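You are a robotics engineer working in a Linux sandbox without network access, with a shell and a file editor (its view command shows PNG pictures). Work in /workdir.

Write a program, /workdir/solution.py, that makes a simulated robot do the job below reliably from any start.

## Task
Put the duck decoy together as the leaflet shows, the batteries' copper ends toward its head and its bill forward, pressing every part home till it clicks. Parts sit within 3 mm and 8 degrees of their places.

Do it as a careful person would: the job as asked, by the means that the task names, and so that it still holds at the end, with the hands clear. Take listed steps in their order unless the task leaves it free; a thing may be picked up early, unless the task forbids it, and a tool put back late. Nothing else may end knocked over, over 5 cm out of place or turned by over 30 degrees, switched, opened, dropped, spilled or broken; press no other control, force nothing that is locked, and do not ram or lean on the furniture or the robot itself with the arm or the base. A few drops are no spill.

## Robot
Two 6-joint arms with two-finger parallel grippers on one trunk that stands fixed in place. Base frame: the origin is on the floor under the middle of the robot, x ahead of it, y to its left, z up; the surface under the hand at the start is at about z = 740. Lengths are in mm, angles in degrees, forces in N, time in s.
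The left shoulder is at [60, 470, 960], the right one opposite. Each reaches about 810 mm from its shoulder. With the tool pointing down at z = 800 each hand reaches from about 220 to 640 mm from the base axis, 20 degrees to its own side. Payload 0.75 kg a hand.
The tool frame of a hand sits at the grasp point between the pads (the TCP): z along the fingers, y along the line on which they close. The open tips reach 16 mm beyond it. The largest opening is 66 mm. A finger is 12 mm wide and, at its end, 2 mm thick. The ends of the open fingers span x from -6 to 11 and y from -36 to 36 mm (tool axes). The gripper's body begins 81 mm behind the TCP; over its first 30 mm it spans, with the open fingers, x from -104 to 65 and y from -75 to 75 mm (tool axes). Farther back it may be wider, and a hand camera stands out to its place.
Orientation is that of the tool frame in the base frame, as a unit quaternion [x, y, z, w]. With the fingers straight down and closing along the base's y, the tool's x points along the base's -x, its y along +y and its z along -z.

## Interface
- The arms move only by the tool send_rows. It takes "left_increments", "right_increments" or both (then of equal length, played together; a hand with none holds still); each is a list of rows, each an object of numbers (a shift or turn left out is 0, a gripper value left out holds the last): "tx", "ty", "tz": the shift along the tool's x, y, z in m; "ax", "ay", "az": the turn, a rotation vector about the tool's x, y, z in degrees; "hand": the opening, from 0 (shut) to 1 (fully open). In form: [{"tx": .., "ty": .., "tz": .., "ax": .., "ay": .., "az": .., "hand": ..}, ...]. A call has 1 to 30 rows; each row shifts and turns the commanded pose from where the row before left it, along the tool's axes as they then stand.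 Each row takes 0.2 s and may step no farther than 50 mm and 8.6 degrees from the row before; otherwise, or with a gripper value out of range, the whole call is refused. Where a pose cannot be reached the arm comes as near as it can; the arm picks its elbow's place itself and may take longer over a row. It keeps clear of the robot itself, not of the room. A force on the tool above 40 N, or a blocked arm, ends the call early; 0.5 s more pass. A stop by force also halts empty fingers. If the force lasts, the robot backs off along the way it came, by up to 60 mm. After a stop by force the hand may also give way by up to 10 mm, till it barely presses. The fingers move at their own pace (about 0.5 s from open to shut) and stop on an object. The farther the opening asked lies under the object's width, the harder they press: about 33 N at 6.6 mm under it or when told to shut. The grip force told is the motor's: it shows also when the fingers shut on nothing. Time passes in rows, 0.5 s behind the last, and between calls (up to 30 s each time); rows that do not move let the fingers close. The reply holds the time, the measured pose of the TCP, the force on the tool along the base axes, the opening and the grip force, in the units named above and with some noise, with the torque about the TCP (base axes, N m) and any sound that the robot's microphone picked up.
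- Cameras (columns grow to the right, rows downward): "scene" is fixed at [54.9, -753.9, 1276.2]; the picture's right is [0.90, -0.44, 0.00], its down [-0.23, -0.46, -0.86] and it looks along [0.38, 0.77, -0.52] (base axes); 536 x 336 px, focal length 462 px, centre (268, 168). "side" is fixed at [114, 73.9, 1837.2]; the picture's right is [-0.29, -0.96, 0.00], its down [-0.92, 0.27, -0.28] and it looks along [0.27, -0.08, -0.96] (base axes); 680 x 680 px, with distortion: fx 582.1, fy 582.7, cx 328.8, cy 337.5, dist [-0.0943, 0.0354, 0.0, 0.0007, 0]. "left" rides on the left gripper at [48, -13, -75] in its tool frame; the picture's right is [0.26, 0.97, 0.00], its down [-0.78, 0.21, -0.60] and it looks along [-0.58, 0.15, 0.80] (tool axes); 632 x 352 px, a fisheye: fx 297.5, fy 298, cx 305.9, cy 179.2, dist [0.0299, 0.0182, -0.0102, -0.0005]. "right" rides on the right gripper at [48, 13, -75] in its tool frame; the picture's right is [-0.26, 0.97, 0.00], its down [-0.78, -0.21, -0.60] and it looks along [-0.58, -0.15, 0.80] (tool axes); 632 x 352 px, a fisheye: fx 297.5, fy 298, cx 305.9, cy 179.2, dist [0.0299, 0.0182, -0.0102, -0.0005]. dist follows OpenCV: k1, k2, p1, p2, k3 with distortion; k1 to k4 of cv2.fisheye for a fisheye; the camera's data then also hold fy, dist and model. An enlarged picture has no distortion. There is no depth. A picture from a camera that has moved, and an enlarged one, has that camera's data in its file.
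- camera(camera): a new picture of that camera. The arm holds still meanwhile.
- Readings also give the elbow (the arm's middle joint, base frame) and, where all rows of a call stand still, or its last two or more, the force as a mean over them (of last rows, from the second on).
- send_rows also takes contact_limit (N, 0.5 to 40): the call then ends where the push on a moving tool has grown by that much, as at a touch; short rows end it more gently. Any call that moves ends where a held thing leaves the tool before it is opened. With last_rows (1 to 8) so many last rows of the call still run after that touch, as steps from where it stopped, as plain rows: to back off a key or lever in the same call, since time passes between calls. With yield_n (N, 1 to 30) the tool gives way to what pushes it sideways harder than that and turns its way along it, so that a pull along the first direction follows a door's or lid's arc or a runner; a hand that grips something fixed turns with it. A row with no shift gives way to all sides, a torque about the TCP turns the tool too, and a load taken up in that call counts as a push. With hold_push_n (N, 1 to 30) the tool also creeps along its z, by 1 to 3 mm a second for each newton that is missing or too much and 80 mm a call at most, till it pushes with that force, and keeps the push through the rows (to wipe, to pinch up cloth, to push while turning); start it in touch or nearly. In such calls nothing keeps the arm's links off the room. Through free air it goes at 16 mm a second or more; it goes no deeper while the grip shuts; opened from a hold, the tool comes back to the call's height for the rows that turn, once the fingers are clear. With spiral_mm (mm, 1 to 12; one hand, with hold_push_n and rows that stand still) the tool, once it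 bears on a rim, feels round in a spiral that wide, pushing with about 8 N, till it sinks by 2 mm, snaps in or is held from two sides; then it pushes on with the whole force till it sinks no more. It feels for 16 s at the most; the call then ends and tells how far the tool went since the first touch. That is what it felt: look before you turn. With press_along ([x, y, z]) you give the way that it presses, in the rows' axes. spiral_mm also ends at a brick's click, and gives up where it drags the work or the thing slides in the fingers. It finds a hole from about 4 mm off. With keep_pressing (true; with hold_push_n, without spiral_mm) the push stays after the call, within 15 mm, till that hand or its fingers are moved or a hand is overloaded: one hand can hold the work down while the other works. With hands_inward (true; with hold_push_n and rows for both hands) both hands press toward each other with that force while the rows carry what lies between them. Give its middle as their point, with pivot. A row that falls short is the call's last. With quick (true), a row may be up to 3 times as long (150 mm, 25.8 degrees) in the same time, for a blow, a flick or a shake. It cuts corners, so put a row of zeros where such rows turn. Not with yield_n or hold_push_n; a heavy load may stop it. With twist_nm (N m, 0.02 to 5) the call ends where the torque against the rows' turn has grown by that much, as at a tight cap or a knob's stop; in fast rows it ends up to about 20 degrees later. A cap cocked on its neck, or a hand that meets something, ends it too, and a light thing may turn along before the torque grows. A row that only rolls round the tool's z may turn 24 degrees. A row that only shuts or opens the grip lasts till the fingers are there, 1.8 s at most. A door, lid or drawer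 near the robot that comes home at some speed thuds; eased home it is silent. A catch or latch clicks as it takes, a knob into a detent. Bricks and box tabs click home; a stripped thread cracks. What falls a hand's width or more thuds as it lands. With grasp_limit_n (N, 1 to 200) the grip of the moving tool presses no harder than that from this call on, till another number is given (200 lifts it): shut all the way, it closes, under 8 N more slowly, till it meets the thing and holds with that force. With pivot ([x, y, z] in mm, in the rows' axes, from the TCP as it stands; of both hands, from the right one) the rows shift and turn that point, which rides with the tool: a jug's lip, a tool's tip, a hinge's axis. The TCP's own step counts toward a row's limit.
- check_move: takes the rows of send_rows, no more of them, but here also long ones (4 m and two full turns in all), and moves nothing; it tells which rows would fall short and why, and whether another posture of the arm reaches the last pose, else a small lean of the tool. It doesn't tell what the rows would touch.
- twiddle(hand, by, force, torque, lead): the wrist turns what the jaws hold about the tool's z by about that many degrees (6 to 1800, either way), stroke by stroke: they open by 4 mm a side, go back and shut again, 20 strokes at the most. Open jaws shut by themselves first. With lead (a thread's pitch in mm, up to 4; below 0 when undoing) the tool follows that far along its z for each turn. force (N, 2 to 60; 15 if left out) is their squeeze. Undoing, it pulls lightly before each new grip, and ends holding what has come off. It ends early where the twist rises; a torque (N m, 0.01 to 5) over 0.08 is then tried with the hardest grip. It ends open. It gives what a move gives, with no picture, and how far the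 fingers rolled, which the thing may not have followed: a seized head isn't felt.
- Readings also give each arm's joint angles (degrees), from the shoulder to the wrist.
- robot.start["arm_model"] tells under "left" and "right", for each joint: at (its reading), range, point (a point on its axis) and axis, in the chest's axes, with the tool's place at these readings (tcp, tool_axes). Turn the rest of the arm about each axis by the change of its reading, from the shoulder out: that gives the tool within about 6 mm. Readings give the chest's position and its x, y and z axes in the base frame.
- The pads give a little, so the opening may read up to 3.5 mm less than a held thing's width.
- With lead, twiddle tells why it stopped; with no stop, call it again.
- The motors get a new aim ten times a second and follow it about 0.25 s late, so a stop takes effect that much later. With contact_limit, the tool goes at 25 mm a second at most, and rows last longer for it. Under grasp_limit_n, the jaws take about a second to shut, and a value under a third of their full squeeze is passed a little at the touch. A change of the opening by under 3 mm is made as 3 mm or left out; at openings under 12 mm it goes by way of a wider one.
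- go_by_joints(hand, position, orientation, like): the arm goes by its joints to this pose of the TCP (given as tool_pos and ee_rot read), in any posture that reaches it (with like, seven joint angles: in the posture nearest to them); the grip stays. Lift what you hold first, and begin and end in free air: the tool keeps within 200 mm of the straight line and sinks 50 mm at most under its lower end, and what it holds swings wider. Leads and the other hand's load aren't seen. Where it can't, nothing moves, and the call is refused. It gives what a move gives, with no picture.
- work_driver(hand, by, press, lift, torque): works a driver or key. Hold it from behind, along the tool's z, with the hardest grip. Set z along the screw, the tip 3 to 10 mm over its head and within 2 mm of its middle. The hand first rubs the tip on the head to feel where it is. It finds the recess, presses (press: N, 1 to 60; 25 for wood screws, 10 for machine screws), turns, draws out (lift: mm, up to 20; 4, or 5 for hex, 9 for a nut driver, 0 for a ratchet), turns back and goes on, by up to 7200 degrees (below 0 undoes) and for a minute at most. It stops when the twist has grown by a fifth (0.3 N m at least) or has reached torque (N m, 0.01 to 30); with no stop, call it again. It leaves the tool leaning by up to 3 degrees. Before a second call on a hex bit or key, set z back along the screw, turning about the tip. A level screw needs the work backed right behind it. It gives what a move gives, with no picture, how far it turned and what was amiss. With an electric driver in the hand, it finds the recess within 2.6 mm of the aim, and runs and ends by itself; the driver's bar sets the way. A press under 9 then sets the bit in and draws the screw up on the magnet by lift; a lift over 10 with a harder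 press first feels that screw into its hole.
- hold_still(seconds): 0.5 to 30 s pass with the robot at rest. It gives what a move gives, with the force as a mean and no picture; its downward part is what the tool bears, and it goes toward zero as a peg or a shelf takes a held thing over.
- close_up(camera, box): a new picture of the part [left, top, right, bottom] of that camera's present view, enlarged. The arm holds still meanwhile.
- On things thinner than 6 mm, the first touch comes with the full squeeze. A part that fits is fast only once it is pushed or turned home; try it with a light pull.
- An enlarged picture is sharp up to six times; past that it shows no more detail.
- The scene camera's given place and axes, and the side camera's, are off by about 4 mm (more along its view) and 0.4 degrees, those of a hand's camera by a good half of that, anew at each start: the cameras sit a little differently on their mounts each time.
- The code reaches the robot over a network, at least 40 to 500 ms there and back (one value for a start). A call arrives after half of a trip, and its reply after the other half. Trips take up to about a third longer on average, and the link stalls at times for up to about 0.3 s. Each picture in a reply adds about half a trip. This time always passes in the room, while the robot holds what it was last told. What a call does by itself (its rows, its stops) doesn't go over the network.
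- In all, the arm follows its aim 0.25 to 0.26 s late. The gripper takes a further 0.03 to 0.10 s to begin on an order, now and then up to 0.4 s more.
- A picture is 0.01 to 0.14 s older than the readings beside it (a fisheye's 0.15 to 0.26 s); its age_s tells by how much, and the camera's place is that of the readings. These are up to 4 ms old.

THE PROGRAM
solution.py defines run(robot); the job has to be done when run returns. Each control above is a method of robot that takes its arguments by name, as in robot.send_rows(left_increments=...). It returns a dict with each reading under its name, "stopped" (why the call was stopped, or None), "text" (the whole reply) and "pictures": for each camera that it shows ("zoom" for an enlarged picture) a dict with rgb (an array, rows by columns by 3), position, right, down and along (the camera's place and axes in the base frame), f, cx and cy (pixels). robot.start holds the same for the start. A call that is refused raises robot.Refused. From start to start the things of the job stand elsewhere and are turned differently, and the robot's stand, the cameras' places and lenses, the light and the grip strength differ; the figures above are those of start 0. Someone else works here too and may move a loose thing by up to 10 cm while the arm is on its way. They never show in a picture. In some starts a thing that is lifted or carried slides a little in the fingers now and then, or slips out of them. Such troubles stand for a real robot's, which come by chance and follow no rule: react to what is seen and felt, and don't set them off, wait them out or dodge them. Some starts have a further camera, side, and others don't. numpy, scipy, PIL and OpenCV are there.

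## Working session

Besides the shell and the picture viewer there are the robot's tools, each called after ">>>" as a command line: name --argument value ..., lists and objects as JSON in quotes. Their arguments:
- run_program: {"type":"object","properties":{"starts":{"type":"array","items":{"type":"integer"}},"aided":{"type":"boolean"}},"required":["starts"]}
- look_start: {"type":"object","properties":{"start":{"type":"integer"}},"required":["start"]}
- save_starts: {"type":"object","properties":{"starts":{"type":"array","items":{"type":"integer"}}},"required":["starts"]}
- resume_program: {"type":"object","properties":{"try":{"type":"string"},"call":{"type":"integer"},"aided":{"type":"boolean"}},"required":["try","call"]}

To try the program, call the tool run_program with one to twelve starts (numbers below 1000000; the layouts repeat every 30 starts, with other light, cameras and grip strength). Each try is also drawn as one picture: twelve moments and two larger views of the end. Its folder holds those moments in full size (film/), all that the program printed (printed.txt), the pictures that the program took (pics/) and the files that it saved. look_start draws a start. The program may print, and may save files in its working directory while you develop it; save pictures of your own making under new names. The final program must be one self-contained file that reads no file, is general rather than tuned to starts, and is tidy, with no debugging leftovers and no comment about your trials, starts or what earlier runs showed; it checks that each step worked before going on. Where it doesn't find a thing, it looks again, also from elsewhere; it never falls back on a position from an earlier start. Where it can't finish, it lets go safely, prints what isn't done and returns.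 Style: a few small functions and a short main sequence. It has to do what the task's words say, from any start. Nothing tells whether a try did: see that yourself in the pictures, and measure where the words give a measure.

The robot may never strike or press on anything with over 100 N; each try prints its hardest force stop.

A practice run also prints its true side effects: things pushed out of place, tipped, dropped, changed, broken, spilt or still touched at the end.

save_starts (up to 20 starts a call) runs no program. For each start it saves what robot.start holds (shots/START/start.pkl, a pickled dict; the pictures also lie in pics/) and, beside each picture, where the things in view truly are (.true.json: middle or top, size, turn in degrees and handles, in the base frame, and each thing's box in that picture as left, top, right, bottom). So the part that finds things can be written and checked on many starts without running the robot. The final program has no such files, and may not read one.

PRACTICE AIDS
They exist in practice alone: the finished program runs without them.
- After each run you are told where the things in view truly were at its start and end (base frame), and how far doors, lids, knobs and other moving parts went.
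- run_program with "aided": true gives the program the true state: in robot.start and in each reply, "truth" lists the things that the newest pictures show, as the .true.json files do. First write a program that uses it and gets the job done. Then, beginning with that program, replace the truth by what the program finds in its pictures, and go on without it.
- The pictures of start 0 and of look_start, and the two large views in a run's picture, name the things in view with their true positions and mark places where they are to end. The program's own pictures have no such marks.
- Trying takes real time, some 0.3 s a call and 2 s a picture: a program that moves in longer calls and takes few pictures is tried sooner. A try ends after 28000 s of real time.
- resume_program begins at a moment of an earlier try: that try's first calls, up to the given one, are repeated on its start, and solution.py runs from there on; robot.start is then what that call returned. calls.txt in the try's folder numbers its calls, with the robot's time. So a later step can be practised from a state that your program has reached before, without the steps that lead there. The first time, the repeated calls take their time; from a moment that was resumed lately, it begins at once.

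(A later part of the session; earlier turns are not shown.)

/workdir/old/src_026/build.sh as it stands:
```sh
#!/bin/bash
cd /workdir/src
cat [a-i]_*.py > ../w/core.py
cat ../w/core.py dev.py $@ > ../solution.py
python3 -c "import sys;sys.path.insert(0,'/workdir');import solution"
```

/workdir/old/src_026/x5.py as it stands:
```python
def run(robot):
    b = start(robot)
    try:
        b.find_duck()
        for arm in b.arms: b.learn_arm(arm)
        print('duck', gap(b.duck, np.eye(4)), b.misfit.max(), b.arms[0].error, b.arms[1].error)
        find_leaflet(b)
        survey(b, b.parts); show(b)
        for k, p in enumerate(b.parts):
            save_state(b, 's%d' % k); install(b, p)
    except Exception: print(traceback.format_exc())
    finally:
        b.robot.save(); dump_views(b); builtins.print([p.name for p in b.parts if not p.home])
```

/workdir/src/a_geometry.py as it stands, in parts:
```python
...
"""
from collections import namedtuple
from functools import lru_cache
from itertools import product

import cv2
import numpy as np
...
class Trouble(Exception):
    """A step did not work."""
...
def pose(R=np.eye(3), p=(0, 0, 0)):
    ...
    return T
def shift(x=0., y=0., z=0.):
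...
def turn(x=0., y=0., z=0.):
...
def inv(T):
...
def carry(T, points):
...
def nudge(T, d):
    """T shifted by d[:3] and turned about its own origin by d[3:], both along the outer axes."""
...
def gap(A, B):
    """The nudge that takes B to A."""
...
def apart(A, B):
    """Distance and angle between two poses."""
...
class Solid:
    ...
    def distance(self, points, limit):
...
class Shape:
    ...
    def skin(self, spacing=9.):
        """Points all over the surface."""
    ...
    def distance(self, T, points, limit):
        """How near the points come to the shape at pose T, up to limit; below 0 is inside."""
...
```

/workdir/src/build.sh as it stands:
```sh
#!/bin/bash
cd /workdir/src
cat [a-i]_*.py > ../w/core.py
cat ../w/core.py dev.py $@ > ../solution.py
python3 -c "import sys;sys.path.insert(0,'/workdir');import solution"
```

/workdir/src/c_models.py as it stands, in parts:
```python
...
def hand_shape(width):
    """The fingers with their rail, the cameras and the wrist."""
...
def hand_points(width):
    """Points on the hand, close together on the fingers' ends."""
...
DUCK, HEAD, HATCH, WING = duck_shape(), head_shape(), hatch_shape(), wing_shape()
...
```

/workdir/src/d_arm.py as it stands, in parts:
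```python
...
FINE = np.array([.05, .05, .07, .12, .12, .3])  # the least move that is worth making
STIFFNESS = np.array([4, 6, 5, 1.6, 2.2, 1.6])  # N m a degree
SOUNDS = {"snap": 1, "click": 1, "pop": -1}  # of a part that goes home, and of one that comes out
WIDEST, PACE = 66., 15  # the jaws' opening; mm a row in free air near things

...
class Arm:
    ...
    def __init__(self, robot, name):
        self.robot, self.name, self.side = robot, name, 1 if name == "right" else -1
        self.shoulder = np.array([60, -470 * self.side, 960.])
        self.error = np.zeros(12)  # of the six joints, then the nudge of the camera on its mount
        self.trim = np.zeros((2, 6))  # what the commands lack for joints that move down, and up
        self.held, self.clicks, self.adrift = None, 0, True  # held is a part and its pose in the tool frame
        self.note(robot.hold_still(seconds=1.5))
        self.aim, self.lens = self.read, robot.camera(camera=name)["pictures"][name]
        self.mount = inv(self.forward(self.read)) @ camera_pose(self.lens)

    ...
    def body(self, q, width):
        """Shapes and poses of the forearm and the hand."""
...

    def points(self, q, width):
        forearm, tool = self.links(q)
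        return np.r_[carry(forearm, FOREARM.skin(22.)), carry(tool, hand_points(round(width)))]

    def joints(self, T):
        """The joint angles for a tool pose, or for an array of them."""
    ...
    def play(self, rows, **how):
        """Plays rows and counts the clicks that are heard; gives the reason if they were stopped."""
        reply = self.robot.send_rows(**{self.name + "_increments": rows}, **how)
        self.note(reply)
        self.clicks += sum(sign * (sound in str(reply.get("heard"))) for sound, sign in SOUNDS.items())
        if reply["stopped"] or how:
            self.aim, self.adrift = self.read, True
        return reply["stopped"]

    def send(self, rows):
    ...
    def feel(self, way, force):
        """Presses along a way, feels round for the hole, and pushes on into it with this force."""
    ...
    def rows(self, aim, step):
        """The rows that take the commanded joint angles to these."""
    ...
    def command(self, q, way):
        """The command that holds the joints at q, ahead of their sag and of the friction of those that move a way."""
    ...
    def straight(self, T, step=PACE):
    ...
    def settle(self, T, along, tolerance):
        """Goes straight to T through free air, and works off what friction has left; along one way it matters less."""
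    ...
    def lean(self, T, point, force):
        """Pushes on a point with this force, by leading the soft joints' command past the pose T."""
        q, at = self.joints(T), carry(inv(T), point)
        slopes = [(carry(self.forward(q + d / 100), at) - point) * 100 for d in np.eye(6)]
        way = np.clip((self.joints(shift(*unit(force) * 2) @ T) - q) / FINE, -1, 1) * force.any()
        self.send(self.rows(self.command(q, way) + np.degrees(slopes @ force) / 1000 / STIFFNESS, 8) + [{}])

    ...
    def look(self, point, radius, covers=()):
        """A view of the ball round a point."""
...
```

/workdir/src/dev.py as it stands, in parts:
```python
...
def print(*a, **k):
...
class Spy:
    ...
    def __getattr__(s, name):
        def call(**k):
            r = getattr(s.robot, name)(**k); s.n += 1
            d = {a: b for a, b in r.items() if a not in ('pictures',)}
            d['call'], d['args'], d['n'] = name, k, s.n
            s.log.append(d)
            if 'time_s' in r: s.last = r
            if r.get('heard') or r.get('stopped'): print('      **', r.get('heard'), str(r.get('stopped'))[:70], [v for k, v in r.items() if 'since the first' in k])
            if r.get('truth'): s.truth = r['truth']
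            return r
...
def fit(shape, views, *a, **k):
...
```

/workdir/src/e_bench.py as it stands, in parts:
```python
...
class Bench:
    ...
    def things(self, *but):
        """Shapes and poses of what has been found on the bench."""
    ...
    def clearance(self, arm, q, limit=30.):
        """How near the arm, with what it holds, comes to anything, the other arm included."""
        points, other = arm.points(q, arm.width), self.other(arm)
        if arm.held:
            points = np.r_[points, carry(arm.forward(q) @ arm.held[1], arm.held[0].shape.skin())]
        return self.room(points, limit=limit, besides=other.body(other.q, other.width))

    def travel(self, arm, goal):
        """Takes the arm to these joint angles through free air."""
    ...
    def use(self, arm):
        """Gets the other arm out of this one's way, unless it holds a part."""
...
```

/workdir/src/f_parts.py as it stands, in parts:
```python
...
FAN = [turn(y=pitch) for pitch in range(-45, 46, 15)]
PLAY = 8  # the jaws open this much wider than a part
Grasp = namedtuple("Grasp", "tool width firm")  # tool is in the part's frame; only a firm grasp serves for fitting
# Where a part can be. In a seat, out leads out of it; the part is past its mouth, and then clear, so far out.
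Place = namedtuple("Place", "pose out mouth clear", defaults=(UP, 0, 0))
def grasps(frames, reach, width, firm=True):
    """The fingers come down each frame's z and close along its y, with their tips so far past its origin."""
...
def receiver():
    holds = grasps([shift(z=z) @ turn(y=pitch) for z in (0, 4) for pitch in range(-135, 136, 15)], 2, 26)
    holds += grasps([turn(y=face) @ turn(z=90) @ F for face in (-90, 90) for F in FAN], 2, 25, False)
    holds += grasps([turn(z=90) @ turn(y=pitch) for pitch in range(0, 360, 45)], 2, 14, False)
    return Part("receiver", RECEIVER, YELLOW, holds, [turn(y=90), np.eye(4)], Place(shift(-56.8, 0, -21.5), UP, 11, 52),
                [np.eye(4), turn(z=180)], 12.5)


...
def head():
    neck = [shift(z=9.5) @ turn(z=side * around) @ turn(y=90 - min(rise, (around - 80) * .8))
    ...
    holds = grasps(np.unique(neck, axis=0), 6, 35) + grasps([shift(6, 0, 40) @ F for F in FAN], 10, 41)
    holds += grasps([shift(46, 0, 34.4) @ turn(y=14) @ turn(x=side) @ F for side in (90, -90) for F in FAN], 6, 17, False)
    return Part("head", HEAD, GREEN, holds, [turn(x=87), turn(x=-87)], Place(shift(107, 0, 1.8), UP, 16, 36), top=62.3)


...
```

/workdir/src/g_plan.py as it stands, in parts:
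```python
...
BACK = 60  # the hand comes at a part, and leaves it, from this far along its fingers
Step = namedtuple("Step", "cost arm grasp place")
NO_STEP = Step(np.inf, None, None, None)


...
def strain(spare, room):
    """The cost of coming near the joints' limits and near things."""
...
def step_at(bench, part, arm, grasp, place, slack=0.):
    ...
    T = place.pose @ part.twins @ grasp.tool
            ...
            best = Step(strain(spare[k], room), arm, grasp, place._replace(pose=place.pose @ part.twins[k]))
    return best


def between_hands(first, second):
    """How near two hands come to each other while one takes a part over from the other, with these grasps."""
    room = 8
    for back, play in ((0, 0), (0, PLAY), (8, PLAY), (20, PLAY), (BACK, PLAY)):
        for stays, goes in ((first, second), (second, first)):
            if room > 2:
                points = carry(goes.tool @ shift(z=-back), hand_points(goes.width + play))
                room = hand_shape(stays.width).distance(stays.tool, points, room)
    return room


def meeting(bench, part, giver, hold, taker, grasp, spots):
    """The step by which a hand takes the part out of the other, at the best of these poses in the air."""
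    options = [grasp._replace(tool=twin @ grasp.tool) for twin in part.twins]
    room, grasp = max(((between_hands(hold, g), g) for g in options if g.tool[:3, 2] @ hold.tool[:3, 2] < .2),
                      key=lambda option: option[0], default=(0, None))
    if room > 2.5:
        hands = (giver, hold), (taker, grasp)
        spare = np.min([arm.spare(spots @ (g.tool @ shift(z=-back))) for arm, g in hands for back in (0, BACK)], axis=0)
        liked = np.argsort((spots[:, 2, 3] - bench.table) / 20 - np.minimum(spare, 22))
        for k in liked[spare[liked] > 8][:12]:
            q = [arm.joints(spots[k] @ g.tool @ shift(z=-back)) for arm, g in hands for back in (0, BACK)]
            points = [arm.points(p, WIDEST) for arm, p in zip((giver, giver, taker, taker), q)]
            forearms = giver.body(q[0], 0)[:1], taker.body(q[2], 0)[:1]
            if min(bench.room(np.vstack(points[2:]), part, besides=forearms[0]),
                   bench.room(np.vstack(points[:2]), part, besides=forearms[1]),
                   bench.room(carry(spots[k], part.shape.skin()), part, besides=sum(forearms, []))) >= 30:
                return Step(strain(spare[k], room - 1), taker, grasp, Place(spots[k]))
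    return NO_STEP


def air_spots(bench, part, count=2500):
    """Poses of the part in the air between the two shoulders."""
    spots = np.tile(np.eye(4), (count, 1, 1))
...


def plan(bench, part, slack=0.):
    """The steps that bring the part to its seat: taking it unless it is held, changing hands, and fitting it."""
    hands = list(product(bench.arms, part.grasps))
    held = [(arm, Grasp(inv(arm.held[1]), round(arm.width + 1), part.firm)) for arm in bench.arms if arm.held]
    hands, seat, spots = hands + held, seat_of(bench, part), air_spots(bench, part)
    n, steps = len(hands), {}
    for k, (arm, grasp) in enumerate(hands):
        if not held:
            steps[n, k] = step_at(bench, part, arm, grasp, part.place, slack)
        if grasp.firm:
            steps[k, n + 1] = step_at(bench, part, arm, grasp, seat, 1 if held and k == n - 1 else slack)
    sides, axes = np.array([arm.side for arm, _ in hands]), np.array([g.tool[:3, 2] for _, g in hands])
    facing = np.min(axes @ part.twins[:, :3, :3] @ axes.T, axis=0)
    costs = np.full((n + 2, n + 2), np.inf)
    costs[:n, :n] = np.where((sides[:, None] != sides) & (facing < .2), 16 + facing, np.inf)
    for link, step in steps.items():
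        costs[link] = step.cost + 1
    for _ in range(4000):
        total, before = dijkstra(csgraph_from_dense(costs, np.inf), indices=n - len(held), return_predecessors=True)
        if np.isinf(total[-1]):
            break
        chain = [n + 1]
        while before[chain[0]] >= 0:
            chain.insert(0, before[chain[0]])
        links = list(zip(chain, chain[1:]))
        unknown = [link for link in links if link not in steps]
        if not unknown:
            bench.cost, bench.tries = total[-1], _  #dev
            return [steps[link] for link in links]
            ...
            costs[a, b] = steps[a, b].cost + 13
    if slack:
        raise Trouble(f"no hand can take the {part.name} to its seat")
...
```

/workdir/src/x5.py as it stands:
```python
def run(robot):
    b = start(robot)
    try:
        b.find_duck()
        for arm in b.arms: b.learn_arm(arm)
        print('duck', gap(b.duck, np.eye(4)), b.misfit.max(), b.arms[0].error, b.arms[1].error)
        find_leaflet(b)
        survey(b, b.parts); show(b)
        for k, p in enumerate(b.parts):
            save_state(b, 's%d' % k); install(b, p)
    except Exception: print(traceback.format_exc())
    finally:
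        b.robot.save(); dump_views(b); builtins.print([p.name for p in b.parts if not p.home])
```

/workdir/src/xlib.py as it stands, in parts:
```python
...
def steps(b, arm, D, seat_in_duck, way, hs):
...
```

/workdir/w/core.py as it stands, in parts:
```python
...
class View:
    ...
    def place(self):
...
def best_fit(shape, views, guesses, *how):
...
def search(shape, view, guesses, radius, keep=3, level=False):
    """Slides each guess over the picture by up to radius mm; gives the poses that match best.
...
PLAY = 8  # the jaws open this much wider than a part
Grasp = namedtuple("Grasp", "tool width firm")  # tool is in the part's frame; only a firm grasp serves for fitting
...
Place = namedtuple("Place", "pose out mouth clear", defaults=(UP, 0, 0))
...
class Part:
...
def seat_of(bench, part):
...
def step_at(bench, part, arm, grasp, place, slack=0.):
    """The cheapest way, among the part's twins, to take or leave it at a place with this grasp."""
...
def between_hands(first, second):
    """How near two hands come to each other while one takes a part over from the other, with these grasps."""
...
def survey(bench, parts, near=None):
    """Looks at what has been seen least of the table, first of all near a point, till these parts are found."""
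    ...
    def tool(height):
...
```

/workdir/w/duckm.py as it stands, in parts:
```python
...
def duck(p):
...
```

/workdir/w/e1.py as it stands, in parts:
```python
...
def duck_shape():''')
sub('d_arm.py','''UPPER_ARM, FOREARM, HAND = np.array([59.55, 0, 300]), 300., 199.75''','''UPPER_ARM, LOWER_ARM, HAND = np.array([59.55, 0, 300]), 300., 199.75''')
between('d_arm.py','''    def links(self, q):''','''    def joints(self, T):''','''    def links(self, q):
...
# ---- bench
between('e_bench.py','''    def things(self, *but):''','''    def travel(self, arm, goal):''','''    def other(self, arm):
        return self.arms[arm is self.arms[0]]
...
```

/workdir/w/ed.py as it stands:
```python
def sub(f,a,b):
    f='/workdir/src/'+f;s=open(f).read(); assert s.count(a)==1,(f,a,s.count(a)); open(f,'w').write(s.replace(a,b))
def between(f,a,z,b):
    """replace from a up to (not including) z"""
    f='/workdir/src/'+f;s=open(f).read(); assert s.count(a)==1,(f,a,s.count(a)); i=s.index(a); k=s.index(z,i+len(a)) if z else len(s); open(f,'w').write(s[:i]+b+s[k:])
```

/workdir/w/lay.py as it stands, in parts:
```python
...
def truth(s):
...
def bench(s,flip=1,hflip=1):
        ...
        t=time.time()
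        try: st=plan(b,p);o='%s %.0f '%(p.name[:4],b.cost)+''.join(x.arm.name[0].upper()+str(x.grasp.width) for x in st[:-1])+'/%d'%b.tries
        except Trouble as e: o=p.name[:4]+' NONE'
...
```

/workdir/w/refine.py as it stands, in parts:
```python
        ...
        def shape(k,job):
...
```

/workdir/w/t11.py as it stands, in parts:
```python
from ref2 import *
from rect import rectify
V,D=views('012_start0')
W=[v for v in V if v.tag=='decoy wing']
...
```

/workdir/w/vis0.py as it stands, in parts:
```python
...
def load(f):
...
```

View /workdir/w/a.png

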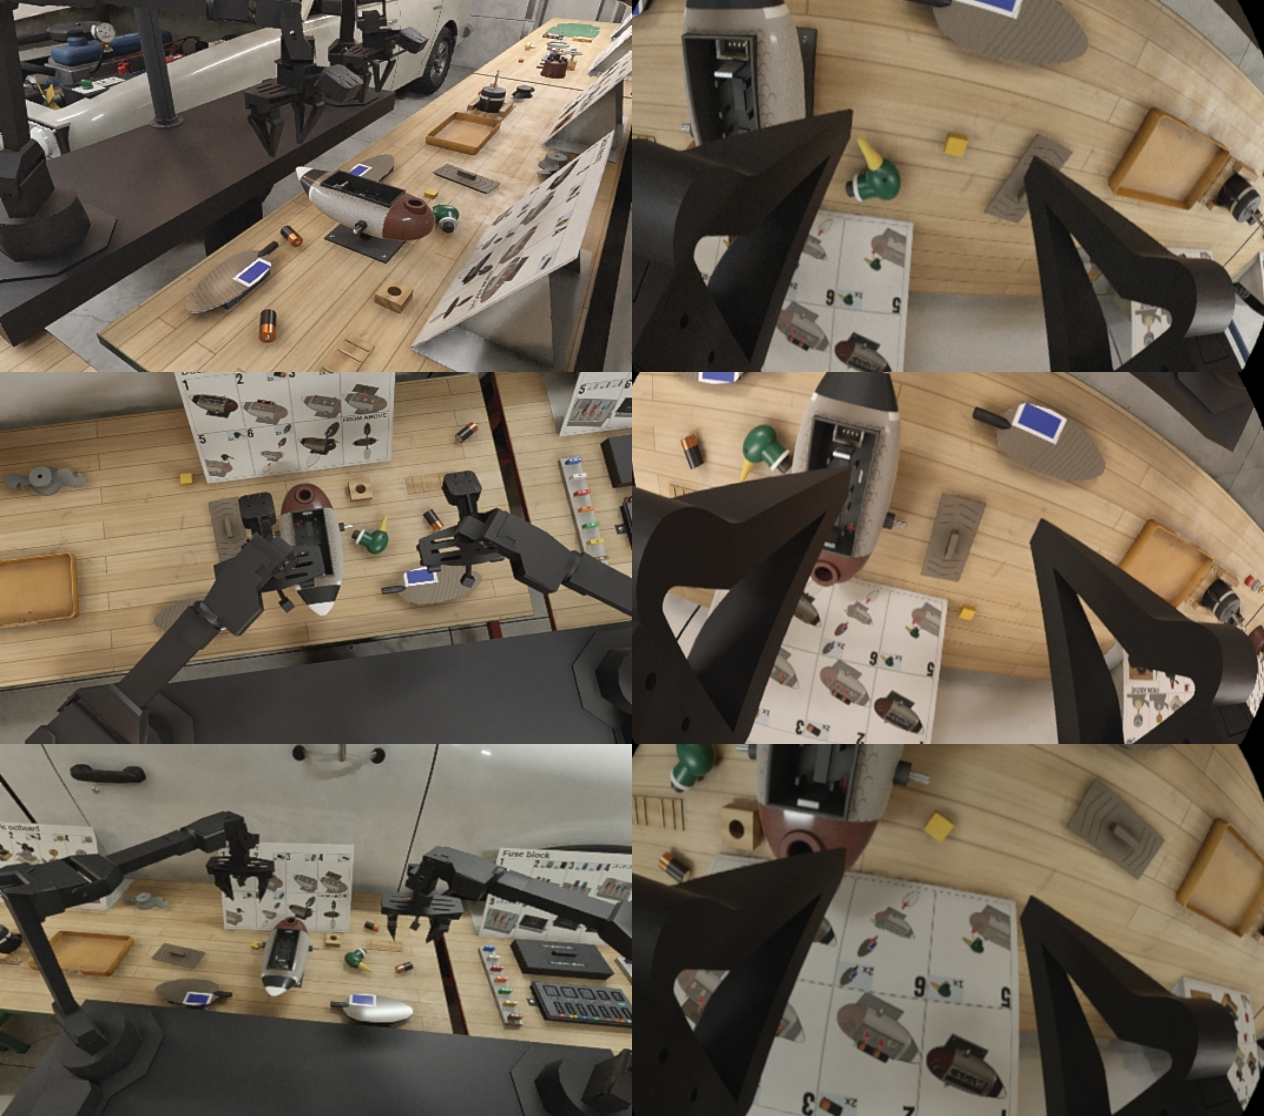

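```bash
cd /workdir/w; cat > t13.py <<'E'
from lay import *
import core,collections
b=bench(11);p=b.parts[2]
for q in b.parts[:2]: q.place=seat_of(b,q)
G=p.grasps;print(collections.Counter(g.width for g in G))
M=np.array([[between_hands(a,c) if a.tool[:3,2]@c.tool[:3,2]<.2 else -9 for c in G] for a in G])
W=np.array([g.width for g in G])
for a in (26,25,14):
    for c in (26,25,14): m=M[W==a][:,W==c];print(a,c,(m>2.5).mean().round(2),m.max().round(1))
for arm in b.arms:
    print(arm.name,'pick',[(k,g.width,g.tool[:3,2].round(1).tolist(),round(step_at(b,p,arm,g,p.place).cost,1)) for k,g in enumerate(G) if step_at(b,p,arm,g,p.place).cost<99])
    print(arm.name,'seat',[(k,g.width,g.tool[:3,2].round(1).tolist(),round(step_at(b,p,arm,g,seat_of(b,p)).cost,1)) for k,g in enumerate(G) if g.firm and step_at(b,p,arm,g,seat_of(b,p)).cost<99])
E
python3 t13.py
```

```text
Counter({26: 76, 25: 28, 14: 16})
26 26 0.0 -0.3
26 25 0.36 8.0
26 14 0.17 7.0
25 26 0.36 8.0
25 25 0.0 -0.9
25 14 0.14 5.3
14 26 0.17 7.0
14 25 0.14 5.3
14 14 0.0 -0.9
right pick []
right seat []
left pick [(76, 25, [0.7, 0.7, 0.0], np.float64(4.6)), (78, 25, [0.9, 0.5, -0.0], np.float64(2.9)), (79, 25, [0.9, 0.5, -0.0], np.float64(2.9)), (80, 25, [1.0, 0.3, -0.0], np.float64(1.7)), (81, 25, [1.0, 0.3, -0.0], np.float64(1.7)), (83, 25, [1.0, 0.0, -0.0], np.float64(0.9)), (96, 25, [-1.0, 0.0, -0.0], np.float64(0.9)), (98, 25, [-1.0, -0.3, -0.0], np.float64(1.7)), (99, 25, [-1.0, -0.3, -0.0], np.float64(1.7)), (100, 25, [-0.9, -0.5, -0.0], np.float64(2.9)), (101, 25, [-0.9, -0.5, -0.0], np.float64(2.9)), (103, 25, [-0.7, -0.7, -0.0], np.float64(4.6))]
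left seat [(16, 26, [0.3, 0.0, -1.0], np.float64(4.9)), (17, 26, [0.3, 0.0, -1.0], np.float64(21.8)), (18, 26, [0.0, 0.0, -1.0], np.float64(7.2)), (19, 26, [0.0, 0.0, -1.0], np.float64(7.2)), (20, 26, [-0.3, 0.0, -1.0], np.float64(21.8)), (21, 26, [-0.3, 0.0, -1.0], np.float64(4.9)), (52, 26, [0.5, 0.0, -0.9], np.float64(11.2)), (54, 26, [0.3, 0.0, -1.0], np.float64(4.1)), (55, 26, [0.3, 0.0, -1.0], np.float64(4.6)), (56, 26, [0.0, 0.0, -1.0], np.float64(3.3)), (57, 26, [0.0, 0.0, -1.0], np.float64(3.3)), (58, 26, [-0.3, 0.0, -1.0], np.float64(4.6)), (59, 26, [-0.3, 0.0, -1.0], np.float64(4.1)), (61, 26, [-0.5, 0.0, -0.9], np.float64(11.2))]
```

```bash
cd /workdir; grep -h -E "leaflet|^ *[0-9]+ duck|receiver" runs/020_start9/dev.txt | head; ls runs/020_start9 | tr '\n' ' '; cd w; python3 - <<'E'
from lay import *
for s in range(30):
    L=[t for t in truth(s) if 'duck decoy leaflet' in t['name']]
    if not L: print(s,end=' ')
E
```

```text
cal.pkl calls.txt film film.png log.pkl pics printed.txt s0.pkl solution.py views.pkl 0 2 3 4 6 9 12 13 17 19 20 21 grep: runs/020_start9/dev.txt: No such file or directory
```

```bash
cd /workdir/w; python3 - <<'E'
from lay import *
import os
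for s in (0,2,3,4,6,9,12,13,17,19,20,21):
    for f in sorted(glob.glob(f'/workdir/runs/*_start{s}/s0.pkl'))[-1:]:
        D=pickle.load(open(f,'rb'));print(s,D['duck'][:3,3],D['leaflet'] is not None and gap(D['leaflet'],D['duck']))
E
```

```text
0 [428.76  -7.7  865.17] [ 180.31  -95.04 -127.79   -0.43    0.46    6.62]
2 [426.13  93.71 866.03] [ 206.22   14.25 -126.29    0.37    0.13   -0.1 ]
3 [ 422.51 -106.39  865.5 ] [ 210.7     0.36 -125.25    0.22    0.14   -0.55]
4 [422.55 -58.47 864.93] [ 185.71   55.25 -124.97   -0.09    0.      5.22]
6 [434.86  91.14 865.07] [ 178.34   67.41 -125.     -0.06    0.07    1.31]
9 [421.8  101.6  866.67] [ 209.55   36.41 -125.88   -0.02   -0.02   -0.04]
12 [521.94  93.63 865.31] [ 209.31   -0.05 -126.02   -0.24    0.43    0.31]
13 [422.85  95.89 865.78] [ 197.19  -16.48 -125.94    0.01   -0.     -0.56]
20 [423.4   94.04 866.54] [ 210.25   -2.99 -127.59    0.02    0.42    0.28]
```

```bash
cd /workdir/w; cat > e2.py <<'E'
from ed import *
sub('g_plan.py','''    for _ in range(4000):
        total''','''    for _ in range(n + 1):
        total''')
between('g_plan.py','''        unknown = [link for''','''    if slack:''','''        unknown = [a for a, b in links if (a, b) not in steps]
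        if not unknown:
            bench.cost, bench.tries = total[-1], _  #dev
            return [steps[link] for link in links]
        for b in np.flatnonzero(np.isfinite(costs[unknown[0], :n])):
            steps[unknown[0], b] = meeting(bench, part, *hands[unknown[0]], *hands[b], spots)
            costs[unknown[0], b] = steps[unknown[0], b].cost + 13
''')
sub('g_plan.py','16 + facing, np.inf','15, np.inf')
sub('f_parts.py','range(0, 360, 45)], 2, 14, False)','range(0, 360, 45)], -2, 14, False)')
sub('f_parts.py','''    holds += grasps([shift(46, 0, 34.4) @ turn(y=14) @ turn(x=side) @ F for side in (90, -90) for F in FAN], 6, 17, False)
''','''    holds += grasps([shift(46, 0, 34.4) @ turn(y=14) @ turn(x=side * roll) @ F
                     for side in (1, -1) for roll in (70, 90, 110) for F in FAN], 6, 17, False)
''')
s=open('lay.py').read()
s=s.replace("    return b\n","""    for f in sorted(glob.glob(f'/workdir/runs/*_start{s}/s0.pkl'))[-1:]:
        D=pickle.load(open(f,'rb'))
        if D['leaflet'] is not None: b.leaflet=b.duck@inv(D['duck'])@D['leaflet']
    return b
""",1);open('lay.py','w').write(s)
E
python3 e2.py; cd ../src; ./build.sh x5.py; cd ../w; export OMP_NUM_THREADS=1 OPENBLAS_NUM_THREADS=1; (timeout 550 python3 lay.py 8 9 11 17 0 > l1.txt 2>&1 & timeout 550 python3 lay.py 38 39 41 4 5 > l2.txt 2>&1; wait); cat l1.txt l2.txt; python3 why.py 8,4 9,2 | grep -v seat | cut -c1-140
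```

```text
8 batt 22 R26/0 1s           batt 7 R26/0 1s            rece 22 L25R26/12 16s      hatc 2 L47/0 0s            head 17 L17R41/1 3s        wing 2 L15/0 0s            wing 28 R15L4R15/2 4s      
9 batt 20 R50L26/3 3s        batt 20 R50L26/1 2s        rece 67 L25R26L14R14L26/85 79shatc 2 L47/0 0s            head 15 R17L41/1 2s        wing 2 L15/0 0s            wing 28 R15L4R15/32 14s    
11 batt 21 R26L26/1 1s        batt 20 R50L26/6 6s        rece 62 L25R26L14R14L26/85 66shatc 2 L47/0 0s            head 10 L35/0 0s           wing 2 L15/0 0s            wing 29 R15L4R15/27 12s    
17 batt 7 R26/0 1s            batt 7 R26/0 1s            rece 51 L25R26L25R26/29 35shatc 2 L47/0 0s            head 20 R17L35/1 2s        wing 2 L15/0 0s            wing 28 R15L4R15/2 4s      
0 batt 10 R26/0 1s           batt 10 R26/0 1s           rece 23 L25R26/28 36s      hatc 2 L47/0 1s            head 16 R17L41/1 3s        wing 2 L15/0 0s            wing 28 R15L4R15/2 4s      
38 batt 22 R26/0 1s           batt 7 R26/0 1s            rece 22 L25R26/12 16s      hatc 2 L47/0 0s            head 15 L17R41/1 3s        wing 2 L15/0 0s            wing 28 R15L4R15/2 4s      
39 batt 20 R50L26/3 3s        batt 20 R50L26/1 2s        rece 67 L25R26L14R14L26/85 79shatc 2 L47/0 0s            head 15 R17L41/1 2s        wing 2 L15/0 0s            wing 28 R15L4R15/32 13s    
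41 batt 21 R26L26/1 1s        batt 20 R50L26/6 6s        rece 62 L25R26L14R14L26/85 65shatc 2 L47/0 0s            head 15 R17L41/1 2s        wing 2 L15/0 0s            wing 29 R15L4R15/27 12s    
4 batt 7 R26/0 1s            batt 35 R26L26R26/14 14s   rece 22 L25R26/4 6s        hatc 2 L47/0 0s            head 16 R17L35/1 3s        wing 2 L15/0 0s            wing 28 R15L4R15/2 3s      
5 batt 7 R26/0 1s            batt 6 R26/0 0s            rece 53 L26R14L26/84 73s   hatc 2 L47/0 1s            head 16 R17L35/1 3s        wing 2 L15/0 0s            wing 29 R15L4R15/2 4s      
8 head pick [565.01  62.67 758.47] duck [422. -55. 866.]
   left 17 spare [18.09 24.38 18.09] h 9.5 q [ 46.  51.  69. -20.  43.  99.] tz [ 0.39 -0.06 -0.92] c 6.3 21.6 0.4
   left 17 spare [17.98 24.39 17.98] h 9.5 q [ 46.  51.  69. -21.  43. -81.] tz [ 0.39 -0.06 -0.92] c -12.5 12.0 inf
   left 17 spare [17.72 23.27 17.72] h 10.5 q [  41.   51.   67.    4.   45. -104.] tz [ 0.19 -0.22 -0.96] c 10.5 30.0 0.0
   left 17 spare [17.54 23.12 17.54] h 10.5 q [40. 51. 66.  4. 45. 76.] tz [ 0.19 -0.22 -0.96] c 10.5 30.0 0.0
   left 17 spare [15.23 23.4  15.23] h 8.9 q [ 51.  54.  67. -42.  50. 119.] tz [ 0.56  0.11 -0.82] c -1.0 5.3 inf
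   left 17 spare [14.84 23.   14.84] h 8.9 q [ 52.  54.  67. -42.  50. -60.] tz [ 0.56  0.11 -0.82] c -13.4 -7.4 inf
   right 35 spare [28.4  32.99 27.11] h 63.9 q [ 30.  41.  92. 111.  41.  47.] tz [ 0.32  0.88 -0.34] c 1.7 22.1 5.4
   right 35 spare [25.02 29.03 24.18] h 72.9 q [ 30.  39.  91. 103.  37.  55.] tz [ 0.31  0.86 -0.41] c 2.5 25.7 3.3
   right 35 spare [23.38 30.03 27.74] h 55.3 q [ 26.  46.  85. 102.  52.  51.] tz [ 0.17  0.95 -0.28] c -0.8 18.1 inf
9 receiver pick [647. 351. 747.] duck [422.  95. 866.]
   left 26 spare [14.91 21.49 14.91] h 3.7 q [12. 54. 62. -3. 49. 11.] tz [ 0.26 -0.01 -0.97] c -16.4 12.9 inf
   left 26 spare [15.75 22.11 15.75] h 3.7 q [12. 53. 64. -3. 48. 11.] tz [ 0.26 -0.01 -0.97] c -16.2 16.5 inf
   left 26 spare [14.91 21.49 14.91] h 3.7 q [12. 54. 62. -3. 49. 11.] tz [ 0.26 -0.01 -0.97] c -16.4 12.9 inf
   left 26 spare [15.75 22.11 15.75] h 3.7 q [12. 53. 64. -3. 48. 11.] tz [ 0.26 -0.01 -0.97] c -16.2 16.5 inf
   left 26 spare [10.46 12.04 10.46] h 2.7 q [ 13.  47.  81. -13.  22.  21.] tz [ 0.5  -0.03 -0.87] c -8.1 30.0 inf
   left 26 spare [ 9.81 11.52  9.81] h 2.7 q [ 13.  47.  83. -14.  22.  22.] tz [ 0.5  -0.03 -0.87] c -7.0 30.0 inf
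   left 26 spare [38.43 39.59 38.12] h 100.2 q [ 72.  30. 110. -82.  56. 133.] tz [ 0.87  0.   -0.5 ] c -8.8 14.8 inf
   left 26 spare [38.43 39.59 38.12] h 100.2 q [ 72.  30. 110. -82.  56. 133.] tz [ 0.87 -0.   -0.5 ] c -8.8 14.8 inf
   left 26 spare [38.12 39.66 38.24] h 60.2 q [ 72.  31. 110. -82.  56. -46.] tz [ 0.87  0.   -0.5 ] c -9.6 -7.8 inf
```

```bash
cd /workdir/w; cat > e3.py <<'E'
from ed import *
between('g_plan.py','''def between_hands(first, second):''','''def air_spots''','''def between_hands(first, second):
    """How near two hands come to each other while one takes a part over from the other, with these grasps."""
    room = 8 * (first.tool[:3, 2] @ second.tool[:3, 2] < .2)
    for back, play in ((0, 0), (0, PLAY), (8, PLAY), (20, PLAY), (BACK, PLAY)):
        for stays, goes in ((first, second), (second, first)):
            if room > 2:
                points = carry(goes.tool @ shift(z=-back), hand_points(goes.width + play))
                room = hand_shape(stays.width).distance(stays.tool, points, room)
    return room


def beside(part, hold, taker, grasp):
    """The step, as yet without a place, by which a hand takes the part with a twin of this grasp next to a hold."""
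    options = [grasp._replace(tool=twin @ grasp.tool) for twin in part.twins]
    return min((Step(strain(99, between_hands(hold, g) - 1.5), taker, g, None) for g in options), key=COST)


def meeting(bench, part, giver, hold, step, spots):
    """The same step at the best of these poses in the air."""
    hands = [(arm, g.tool @ shift(z=-back)) for arm, g in ((giver, hold), step[1:3]) for back in (0, BACK)]
    spare = np.min([arm.spare(spots @ T) for arm, T in hands], axis=0)
    liked = np.argsort((spots[:, 2, 3] - bench.table) / 20 - np.minimum(spare, 22))
    for k in liked[spare[liked] > 8][:12]:
        postures = [(arm, arm.joints(spots[k] @ T)) for arm, T in hands]
        forearms = {arm: arm.body(q, 0)[:1] for arm, q in postures}
        points = carry(spots[k], part.shape.skin())
        if all(bench.room(np.r_[arm.points(q, WIDEST), points], part, besides=forearms[bench.other(arm)]) >= 30
               for arm, q in postures):
            return step._replace(cost=step.cost + strain(spare[k], 8), place=Place(spots[k]))
    return NO_STEP


''')
between('g_plan.py','''def plan(''',None,'''def plan(bench, part, slack=0.):
    """The steps that bring the part to its seat: taking it unless it is held, changing hands, and fitting it."""
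    held = [(arm, Grasp(inv(arm.held[1]), round(arm.width + 1), part.firm)) for arm in bench.arms if arm.held]
    hands, seat, spots = list(product(bench.arms, part.grasps)) + held, seat_of(bench, part), air_spots(bench, part)
    n, steps, sides = len(hands), {}, np.array([arm.side for arm, _ in hands])
    costs = np.pad(np.where(sides[:, None] != sides, HANDOVER + 2., np.inf), (0, 2), constant_values=np.inf)
    for k, (arm, grasp) in enumerate(hands):
        steps[n, k] = NO_STEP if held else taking(bench, part, arm, grasp, slack)
        steps[k, n + 1] = step_at(bench, part, arm, grasp, seat, max(slack, k >= n - len(held))) if grasp.firm else NO_STEP
        costs[n, k], costs[k, n + 1] = steps[n, k].cost + 1, steps[k, n + 1].cost + 1
    while True:
        total, before = dijkstra(csgraph_from_dense(costs, np.inf), indices=n - len(held), return_predecessors=True)
        chain = [n + 1]
        while before[chain[0]] >= 0:
            chain.insert(0, before[chain[0]])
        links = list(zip(chain, chain[1:]))
        vague = [link for link in links if not steps.get(link, NO_STEP).place]
        if not vague:
            bench.cost, bench.tries = total[-1], len(steps) - 2 * n  #dev
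            return [steps[link] for link in links]
        a, b = vague[0]
        if (a, b) in steps:
            found = {b: meeting(bench, part, *hands[a], steps[a, b], spots)}
        else:
            found = {b: beside(part, hands[a][1], *hands[b]) for b in np.flatnonzero(sides != sides[a])}
        for b, step in found.items():
            steps[a, b], costs[a, b] = step, step.cost + HANDOVER + (step.place is None)
''')
sub('g_plan.py','''NO_STEP = Step(np.inf, None, None, None)
''','''NO_STEP, COST = Step(np.inf, None, None, None), attrgetter("cost")
HANDOVER = 13  # the cost of changing hands
''')
sub('g_plan.py','''def between_hands(''','''def taking(bench, part, arm, grasp, slack):
    """The step that takes the part up with this grasp; where there is no room for it, the hand leans to a side."""
    step = step_at(bench, part, arm, grasp, part.place, slack)
    if step.cost > 8 and not part.place.mouth:
        leaning = [grasp._replace(tool=grasp.tool @ shift(z=12) @ turn(x=lean) @ shift(z=-13)) for lean in (-12, 12)]
        other = min((step_at(bench, part, arm, g, part.place, slack) for g in leaning), key=COST)
        step = min(step, other._replace(cost=other.cost + 8), key=COST)
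    return step


def between_hands(''')
sub('a_geometry.py','from itertools import product\n','from itertools import product\nfrom operator import attrgetter\n')
s=open('lay.py').read()
s=s.replace("st=plan(b,p);","st=plan(b,p) or plan(b,p,1);");open('lay.py','w').write(s)
E
python3 e3.py; cd ../src; ./build.sh x5.py; cd ../w; export OMP_NUM_THREADS=1 OPENBLAS_NUM_THREADS=1; (timeout 550 python3 lay.py 8 9 11 17 0 > l1.txt 2>&1 & timeout 550 python3 lay.py 28 15 21 4 5 > l2.txt 2>&1; wait); cat l1.txt l2.txt
```

```text
8 batt 22 R26/0 2s           batt 7 R26/0 1s            rece 23 L25R26/5760 5s     hatc 2 L47/0 0s            head 15 L17R41/390 1s      wing 2 L15/0 1s            wing 29 R15L4R15/284 1s    
9 batt 20 R50L26/168 1s      batt 21 R50L26/56 1s       rece 79 L25R26L14R14L26/13560 11shatc 2 L47/0 0s            head 15 R17L41/195 1s      wing 2 L15/0 1s            wing 29 R15L4R15/6248 2s   
11 batt 21 R26L26/224 1s      batt 20 R50L26/336 2s      rece 45 L26R14L26/15000 12shatc 2 L47/0 0s            head 10 L35/0 1s           wing 2 L15/0 1s            wing 29 R15L4R15/6816 3s   
17 batt 7 R26/0 1s            batt 7 R26/0 1s            rece 48 L25R26/2160 2s     hatc 2 L47/0 0s            head 20 R17L35/5265 3s     wing 2 L15/0 1s            wing 29 R15L4R15/284 1s    
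0 batt 10 R26/0 1s           batt 10 R26/0 1s           rece 24 L25R26/8400 6s     hatc 2 L47/0 1s            head 16 R17L41/195 1s      wing 2 L15/0 1s            wing 29 R15L4R15/284 1s    
28 batt 20 R50L26/504 2s      batt 54 L26R26L26/560 2s   rece 34 L26R14L26/240 1s   hatc 2 L47/0 0s            head 11 L35/0 1s           wing 2 L15/0 1s            wing 29 L15R4L15/6816 3s   
15 batt 7 R26/0 1s            batt 10 R26/0 0s           rece 23 L25R26/5280 4s     hatc 14 L47/0 0s           head 19 R35/0 1s           wing 2 R15/0 1s            wing 29 R15L4R15/284 1s    
21 batt 41 L50R26L26/1624 6s  batt 21 R26L26/56 1s       rece 34 L26R14L26/3000 4s  hatc 2 L47/0 0s            head 15 R17L41/195 1s      wing 2 L15/0 1s            wing 29 L15R4L15/2130 1s   
4 batt 7 R26/0 1s            batt 34 R26L26R26/1064 4s  rece 23 L25R26/4080 3s     hatc 2 L47/0 1s            head 17 R17L35/195 1s      wing 2 L15/0 1s            wing 29 R15L4R15/284 1s    
5 batt 7 R26/0 1s            batt 6 R26/0 1s            rece 33 L25R26/3360 3s     hatc 2 L47/0 0s            head 17 R17L35/195 1s      wing 2 L15/0 1s            wing 29 R15L4R15/284 1s    
```

```bash
cd /workdir/w; cat > e4.py <<'E'
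from ed import *
sub('d_arm.py','''        self.clicks += sum(sign * (sound in str(reply.get("heard"))) for sound, sign in SOUNDS.items())
''','''        for sound in re.findall("snap|click|pop", str(reply.get("heard"))):
            self.clicked = sound != "pop"
''')
sub('d_arm.py','''SOUNDS = {"snap": 1, "click": 1, "pop": -1}  # of a part that goes home, and of one that comes out
''','')
sub('d_arm.py','''Plays rows and counts the clicks that are heard; gives the reason if they were stopped.''','''Plays rows and listens for a part going home or coming out; gives the reason if they were stopped.''')
sub('d_arm.py','self.held, self.clicks, self.adrift = None, 0, True','self.held, self.clicked, self.adrift = None, False, True')
sub('a_geometry.py','from collections','import re\nfrom collections')
sub('d_arm.py','''        self.send(self.rows(self.command(q, way) + np.degrees(slopes @ force) / 1000 / STIFFNESS, 8) + [{}])''','''        return self.play(self.rows(self.command(q, way) + np.degrees(slopes @ force) / 1000 / STIFFNESS, 8) + [{}])''')
sub('d_arm.py','''/ FINE, -1, 1) * force.any()''','''/ FINE, -1, 1)''')
sub('d_arm.py','''    def points(self, q, width):''','''    def load(self):
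        """The same for what the hand holds, if anything."""
        return [(self.held[0].shape, self.tool @ self.held[1])] if self.held else []

    def points(self, q, width):''')
sub('e_bench.py','besides=other.body(other.q, other.width))','besides=other.body(other.q, other.width) + other.load())')
sub('f_parts.py','''Grasp = namedtuple("Grasp", "tool width firm")  # tool is in the part's frame; only a firm grasp serves for fitting
''','''# tool is in the part's frame and includes lean, which the jaws square up. Only a firm grasp serves for fitting.
Grasp = namedtuple("Grasp", "tool width firm lean", defaults=(np.eye(4),))
''')
sub('g_plan.py','''        leaning = [grasp._replace(tool=grasp.tool @ shift(z=12) @ turn(x=lean) @ shift(z=-13)) for lean in (-12, 12)]
''','''        leaning = [grasp._replace(tool=grasp.tool @ lean, lean=lean) for lean in LEANS]
''')
sub('g_plan.py','''HANDOVER = 13''','''LEANS = [shift(z=12) @ turn(x=angle) @ shift(z=-13) for angle in (-12, 12)]
HANDOVER = 13''')
E
python3 e4.py
cat > ../src/i_handle.py <<'E'


# ---------------------------------------------------------------- taking and fitting the parts

def look_again(bench, arm, part, place):
    """The part's pose from where the hand is now, or None if it is not about at that place."""
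    shape, other = part.shape, bench.other(arm)
    view = arm.look(carry(place.pose, shape.middle), shape.radius + 25, bench.things(part) + other.body(other.q, other.width))
    if other.held:
        match = best_fit(shape, [view], [place.pose] + search(shape, view, [place.pose], 6), [2] * 6, (12, 8, 4, 3))
    else:
        span = 10 if place.mouth else 2
        guesses = [nudge(place.pose, np.r_[0, 0, 0, place.out * 6 * k]) for k in range(-span, span + 1)]
        guesses = [place.pose] + search(shape, view, guesses, 25, span, level=True)
        match = best_fit(shape, [view], guesses, np.r_[4, 4, 2, 3 + 3 * np.abs(place.out)])
    print('  look', part.name, gap(match.pose, place.pose), '%.2f' % match.share, match.count)  #dev
    return match.pose if match.share > .6 else None


def look_in_hand(arm, sure):
    """Finds how the part sits in the fingers, where it may have slid; gives the view."""
    part, grip = arm.held
    view, T, axes = arm.look(arm.tool[:3, 3], 75), arm.tool @ grip, arm.tool[:3, :3]
    match = fit(part.shape, [view], T, [.3] * 6 if sure else [2, 1, 2, 3, 4, 3], (4, 3) if sure else (12, 8, 4, 3), axes)
    guesses = [arm.tool @ turn(y=angle) @ grip for angle in range(-40, 41, 8)]
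    slid = best_fit(part.shape, [view], [T] + search(part.shape, view, guesses, 12), [4, 1, 4, 2, 6, 2], (12, 8, 4, 3), axes)
    print('  in hand', gap(inv(arm.tool) @ match.pose, grip), '%.2f' % match.share, match.count, 'slid', slid.count and gap(inv(arm.tool) @ slid.pose, grip), '%.2f' % slid.share, slid.count)  #dev
    match = slid if slid.share > match.share + .1 else match
    if match.share > .55:
        arm.held = part, inv(arm.tool) @ match.pose
    return view


def reach_for(bench, part, arm, grasp, place, opening, sure=False):
    """Brings the hand to the part by a last look at it; gives its pose, or None if it is not as planned.

    Where the part is sure to be there, the hand goes on even if the look does not make it out.
    """
    bench.use(arm).grip(opening)
    bench.travel(arm, arm.joints(place.pose @ grasp.tool @ shift(z=-BACK)))
    seen = look_again(bench, arm, part, place)
    if seen is None and not sure:
        return survey(bench, [part], place.pose[:3, 3])
    seen = place.pose if seen is None else seen
    part.place, T = part.place and place._replace(pose=seen), seen @ grasp.tool
    if np.all(apart(seen, place.pose) < [8, 12]) and arm.spare(T) > 0:
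        arm.settle(T @ shift(z=-18), T[:3, 2], 1.5)
        arm.straight(T, 9)
        print('  at grasp', gap(arm.tool, T), arm.force)  #dev
        return seen


def back_off(arm):
    arm.straight(arm.tool @ shift(z=-BACK))


def close_on(part, arm, grasp, seen):
    """Shuts the fingers on the part at this pose; tells whether they have it."""
    arm.grip(0)
    print('  width', arm.width, grasp.width, gap(arm.tool, seen @ grasp.tool), arm.force)  #dev
    if not max(grasp.width - 6, EMPTY) < arm.width < grasp.width + 5:
        arm.grip(grasp.width + PLAY)
        back_off(arm)
        return False
    off = gap(inv(arm.tool) @ seen @ grasp.tool, np.eye(4)) * [1, 0, 1, 0, 1, 0]
    arm.held, arm.clicked, part.firm = (part, nudge(grasp.lean, off) @ inv(grasp.tool)), False, grasp.firm
    return True


def lift(arm):
    """Takes the held part out of its place."""
    part = arm.held[0]
    if part.place:
        place, part.place = part.place, None
        arm.straight(shift(*place.out * place.clear) @ arm.tool if place.clear else arm.tool @ shift(z=-BACK))


def let_go(arm):
    arm.held = None
    arm.grip(arm.width + PLAY + 1)
    back_off(arm)


def take(bench, part, arm, grasp, place):
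    """Takes the part up from where it lies."""
    q = arm.joints(place.pose @ grasp.tool)
    play = max([PLAY] + [p for p in (12, 16) if bench.room(arm.points(q, grasp.width + p), part) > 2])
    seen = reach_for(bench, part, arm, grasp, place, grasp.width + play)
    if seen is not None and close_on(part, arm, grasp, seen):
        lift(arm)
        look_in_hand(arm, False)


def hand_over(bench, part, arm, grasp, place):
    """Takes the part out of the other hand."""
    giver = bench.use(bench.other(arm))
    grip = giver.held[1]
    bench.travel(giver, giver.joints(place.pose @ inv(grip)))
    look_in_hand(giver, False)
    if np.all(apart(inv(giver.held[1]), inv(grip)) < [3, 8]):
        seen = reach_for(bench, part, arm, grasp, Place(giver.tool @ giver.held[1]), grasp.width + PLAY, True)
        if seen is not None and close_on(part, arm, grasp, seen):
            let_go(giver)
            look_in_hand(arm, False)


def press(arm, grip, place, limit):
    """Pushes a part into its seat harder and harder till it clicks, and then eases off."""
    start = pose(place.pose[:3, :3], (arm.tool @ grip)[:3, 3])

    def push(force):
        T = shift(*place.out * (gap(arm.tool @ grip, start)[:3] @ place.out)) @ start
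        stopped = arm.lean(T @ inv(grip), T[:3, 3], -force * place.out)
        print('    press', force, gap(arm.tool @ grip, place.pose), 'F', arm.force, arm.width, arm.clicked)  #dev
        return stopped

    for force in range(8, limit + 1, 6):
        if push(force):
            return
        if arm.clicked or gap(arm.tool @ grip, place.pose)[:3] @ place.out < -7:
            break
    push(force / 3)


def poke(bench, part):
    """Presses a part that lies in its seat home with the shut fingers."""
    step = min((step_at(bench, part, *hand, part.place) for hand in product(bench.arms, part.pokes)), key=COST)
    _, arm, grasp, place = step
    print(' poke', step.cost, arm and (arm.name, (place.pose @ grasp.tool)[:3, 2]))  #dev
    if arm:
        arm.clicked = False
        seen = reach_for(bench, part, arm, grasp, place, 0, True)
        if seen is not None:
            if not arm.clicked:
                press(arm, inv(arm.tool) @ seen, place._replace(pose=seen), 50)
            part.home = arm.clicked
            back_off(arm)


def insert(bench, part, arm, grasp, place):
    """Puts the held part into its seat and presses it home."""
    def tool(height):
        return shift(*place.out * height) @ place.pose @ inv(arm.held[1])

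    def caught():
        return not arm.clicked and gap(arm.tool @ arm.held[1], place.pose)[:3] @ place.out > place.mouth - 3.5

    bench.travel(bench.use(arm), arm.joints(tool(place.clear)))
    view = look_in_hand(arm, True)
    view.covers = bench.things()[2:] + arm.load()
    duck = fit(DUCK, [view], bench.duck, [1, 1, .5, .2, .2, .3], (10, 5, 3))
    print('  duck', gap(duck.pose, bench.duck), '%.2f' % duck.share, duck.count)  #dev
    if duck.share > .6:
        place = place._replace(pose=duck.pose @ inv(bench.duck) @ place.pose)
    if arm.spare(tool(0)) < 0 or bench.room(arm.points(arm.joints(tool(0)), arm.width)) < -1:
        print('  cannot put', arm.spare(tool(0)), bench.room(arm.points(arm.joints(tool(0)), arm.width)))  #dev
        return
    arm.settle(tool(place.mouth + 4), place.out, 1.)
    print('  above', gap(arm.tool, tool(place.mouth + 4)), 'F', arm.force)  #dev
    part.place = place
    for depth in (place.mouth - 6, 0):
        arm.straight(tool(depth), 5)
        print('  in %.0f' % depth, gap(arm.tool, tool(depth)), 'F', arm.force, arm.width, arm.clicked)  #dev
        if caught() or arm.clicked:
            break
    for _ in range(2):
        if caught():
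            arm.feel(-place.out, 8)
            print('  felt', gap(arm.tool, tool(0)), 'F', arm.force, arm.width, arm.clicked)  #dev
    if caught():
        raise Trouble(f"the {part.name} caught on its way in")
    if not arm.clicked:
        press(arm, arm.held[1], place, part.pokes and 20 or 44)
    leave(bench, part, arm)


def leave(bench, part, arm):
    """Lets go of a part in its seat; if it has not clicked yet, presses it from above."""
    part.place, part.home = part.place._replace(pose=arm.tool @ arm.held[1]), arm.clicked
    let_go(arm)
    part.home = arm.clicked
    if part.pokes and not part.home:
        poke(bench, part)


def recover(bench, part):
    """Gets the hands free after a step that went wrong."""
    for arm in bench.arms:
        if arm.held and arm.width < EMPTY:
            near = arm.tool[:3, 3]
            let_go(arm)
            survey(bench, [part], near)
        elif arm.held and arm.clicked:
            leave(bench, part, arm)
        elif arm.held:
            lift(arm)


def install(bench, part):
    upset = False
    for _ in range(20):
        try:
            if upset:
                recover(bench, part)
            upset = False
            if not part.home:
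                steps = plan(bench, part) or plan(bench, part, 1)
                if not steps:
                    break
                held = any(arm.held for arm in bench.arms)
                print(part.name, '%.0f' % bench.cost, 'held' * held, ' '.join('%s%d%s' % (s.arm.name[0].upper(), s.grasp.width, np.round(s.place.pose @ s.grasp.tool, 1)[:3, 2]) for s in steps), steps[0].place.pose[:3, 3])  #dev
                action = insert if len(steps) == 1 else hand_over if held else take
                action(bench, part, *steps[0][1:])
        except Trouble as trouble:
            print(trouble)
            upset = True
        if part.home:
            look_again(bench, next(arm for arm in bench.arms if arm.q[0] > -25), part, seat_of(bench, part))  #dev
            return
    raise Trouble(f"the {part.name} is not fitted")
E
cd ../src; sed -i 's/^WIDEST, PACE = 66., 15  # .*/WIDEST, EMPTY, PACE = 66., 1., 15  # the jaws open, and shut on nothing; mm a row in free air near things/' d_arm.py
python3 - <<'E'
s=open('dev.py').read()
s=s.replace("if r.get('truth'): s.truth","if r.get('truth'): s.truth")
open('dev.py','w').write(s)
E
./build.sh x5.py; cd ..; python3 - <<'E'
import pickle
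L=pickle.load(open('runs/026_start12/log.pkl','rb'))
print([ (r['n'],r.get('left_grip_width'),r.get('right_grip_width')) for r in L if r['n'] in (75,76,136,154)])
L=pickle.load(open('runs/026_start10/log.pkl','rb'))
print([ (r['n'],r.get('left_grip_width'),r.get('right_grip_width')) for r in L if r['n'] in (254,287)])
E
```

```text
[(75, 66.1, 0.0), (76, 66.1, 19.9), (136, 0.0, 33.9), (154, 0.0, 33.9)]
[(254, 55.9, 0.0), (287, 0.0, 20.0)]
```

```bash
cd /workdir/w; cat > e5.py <<'E'
from ed import *
sub('i_handle.py','''    upset = False
    for _ in range(20):
        try:
            if upset:
                recover(bench, part)
            upset = False
''','''    for _ in range(20):
        try:
            recover(bench, part)
''')
sub('i_handle.py','''            print(trouble)
            upset = True
''','''            print(trouble)
''')
sub('i_handle.py','''    part, grip = arm.held
    view, T, axes''','''    part, grip = arm.held
    if arm.width < EMPTY:
        raise Trouble(f"the {part.name} slipped out of the fingers")
    view, T, axes''')
E
python3 e5.py; cd ../src; ./build.sh x5.py
```

```text
(no output)
```

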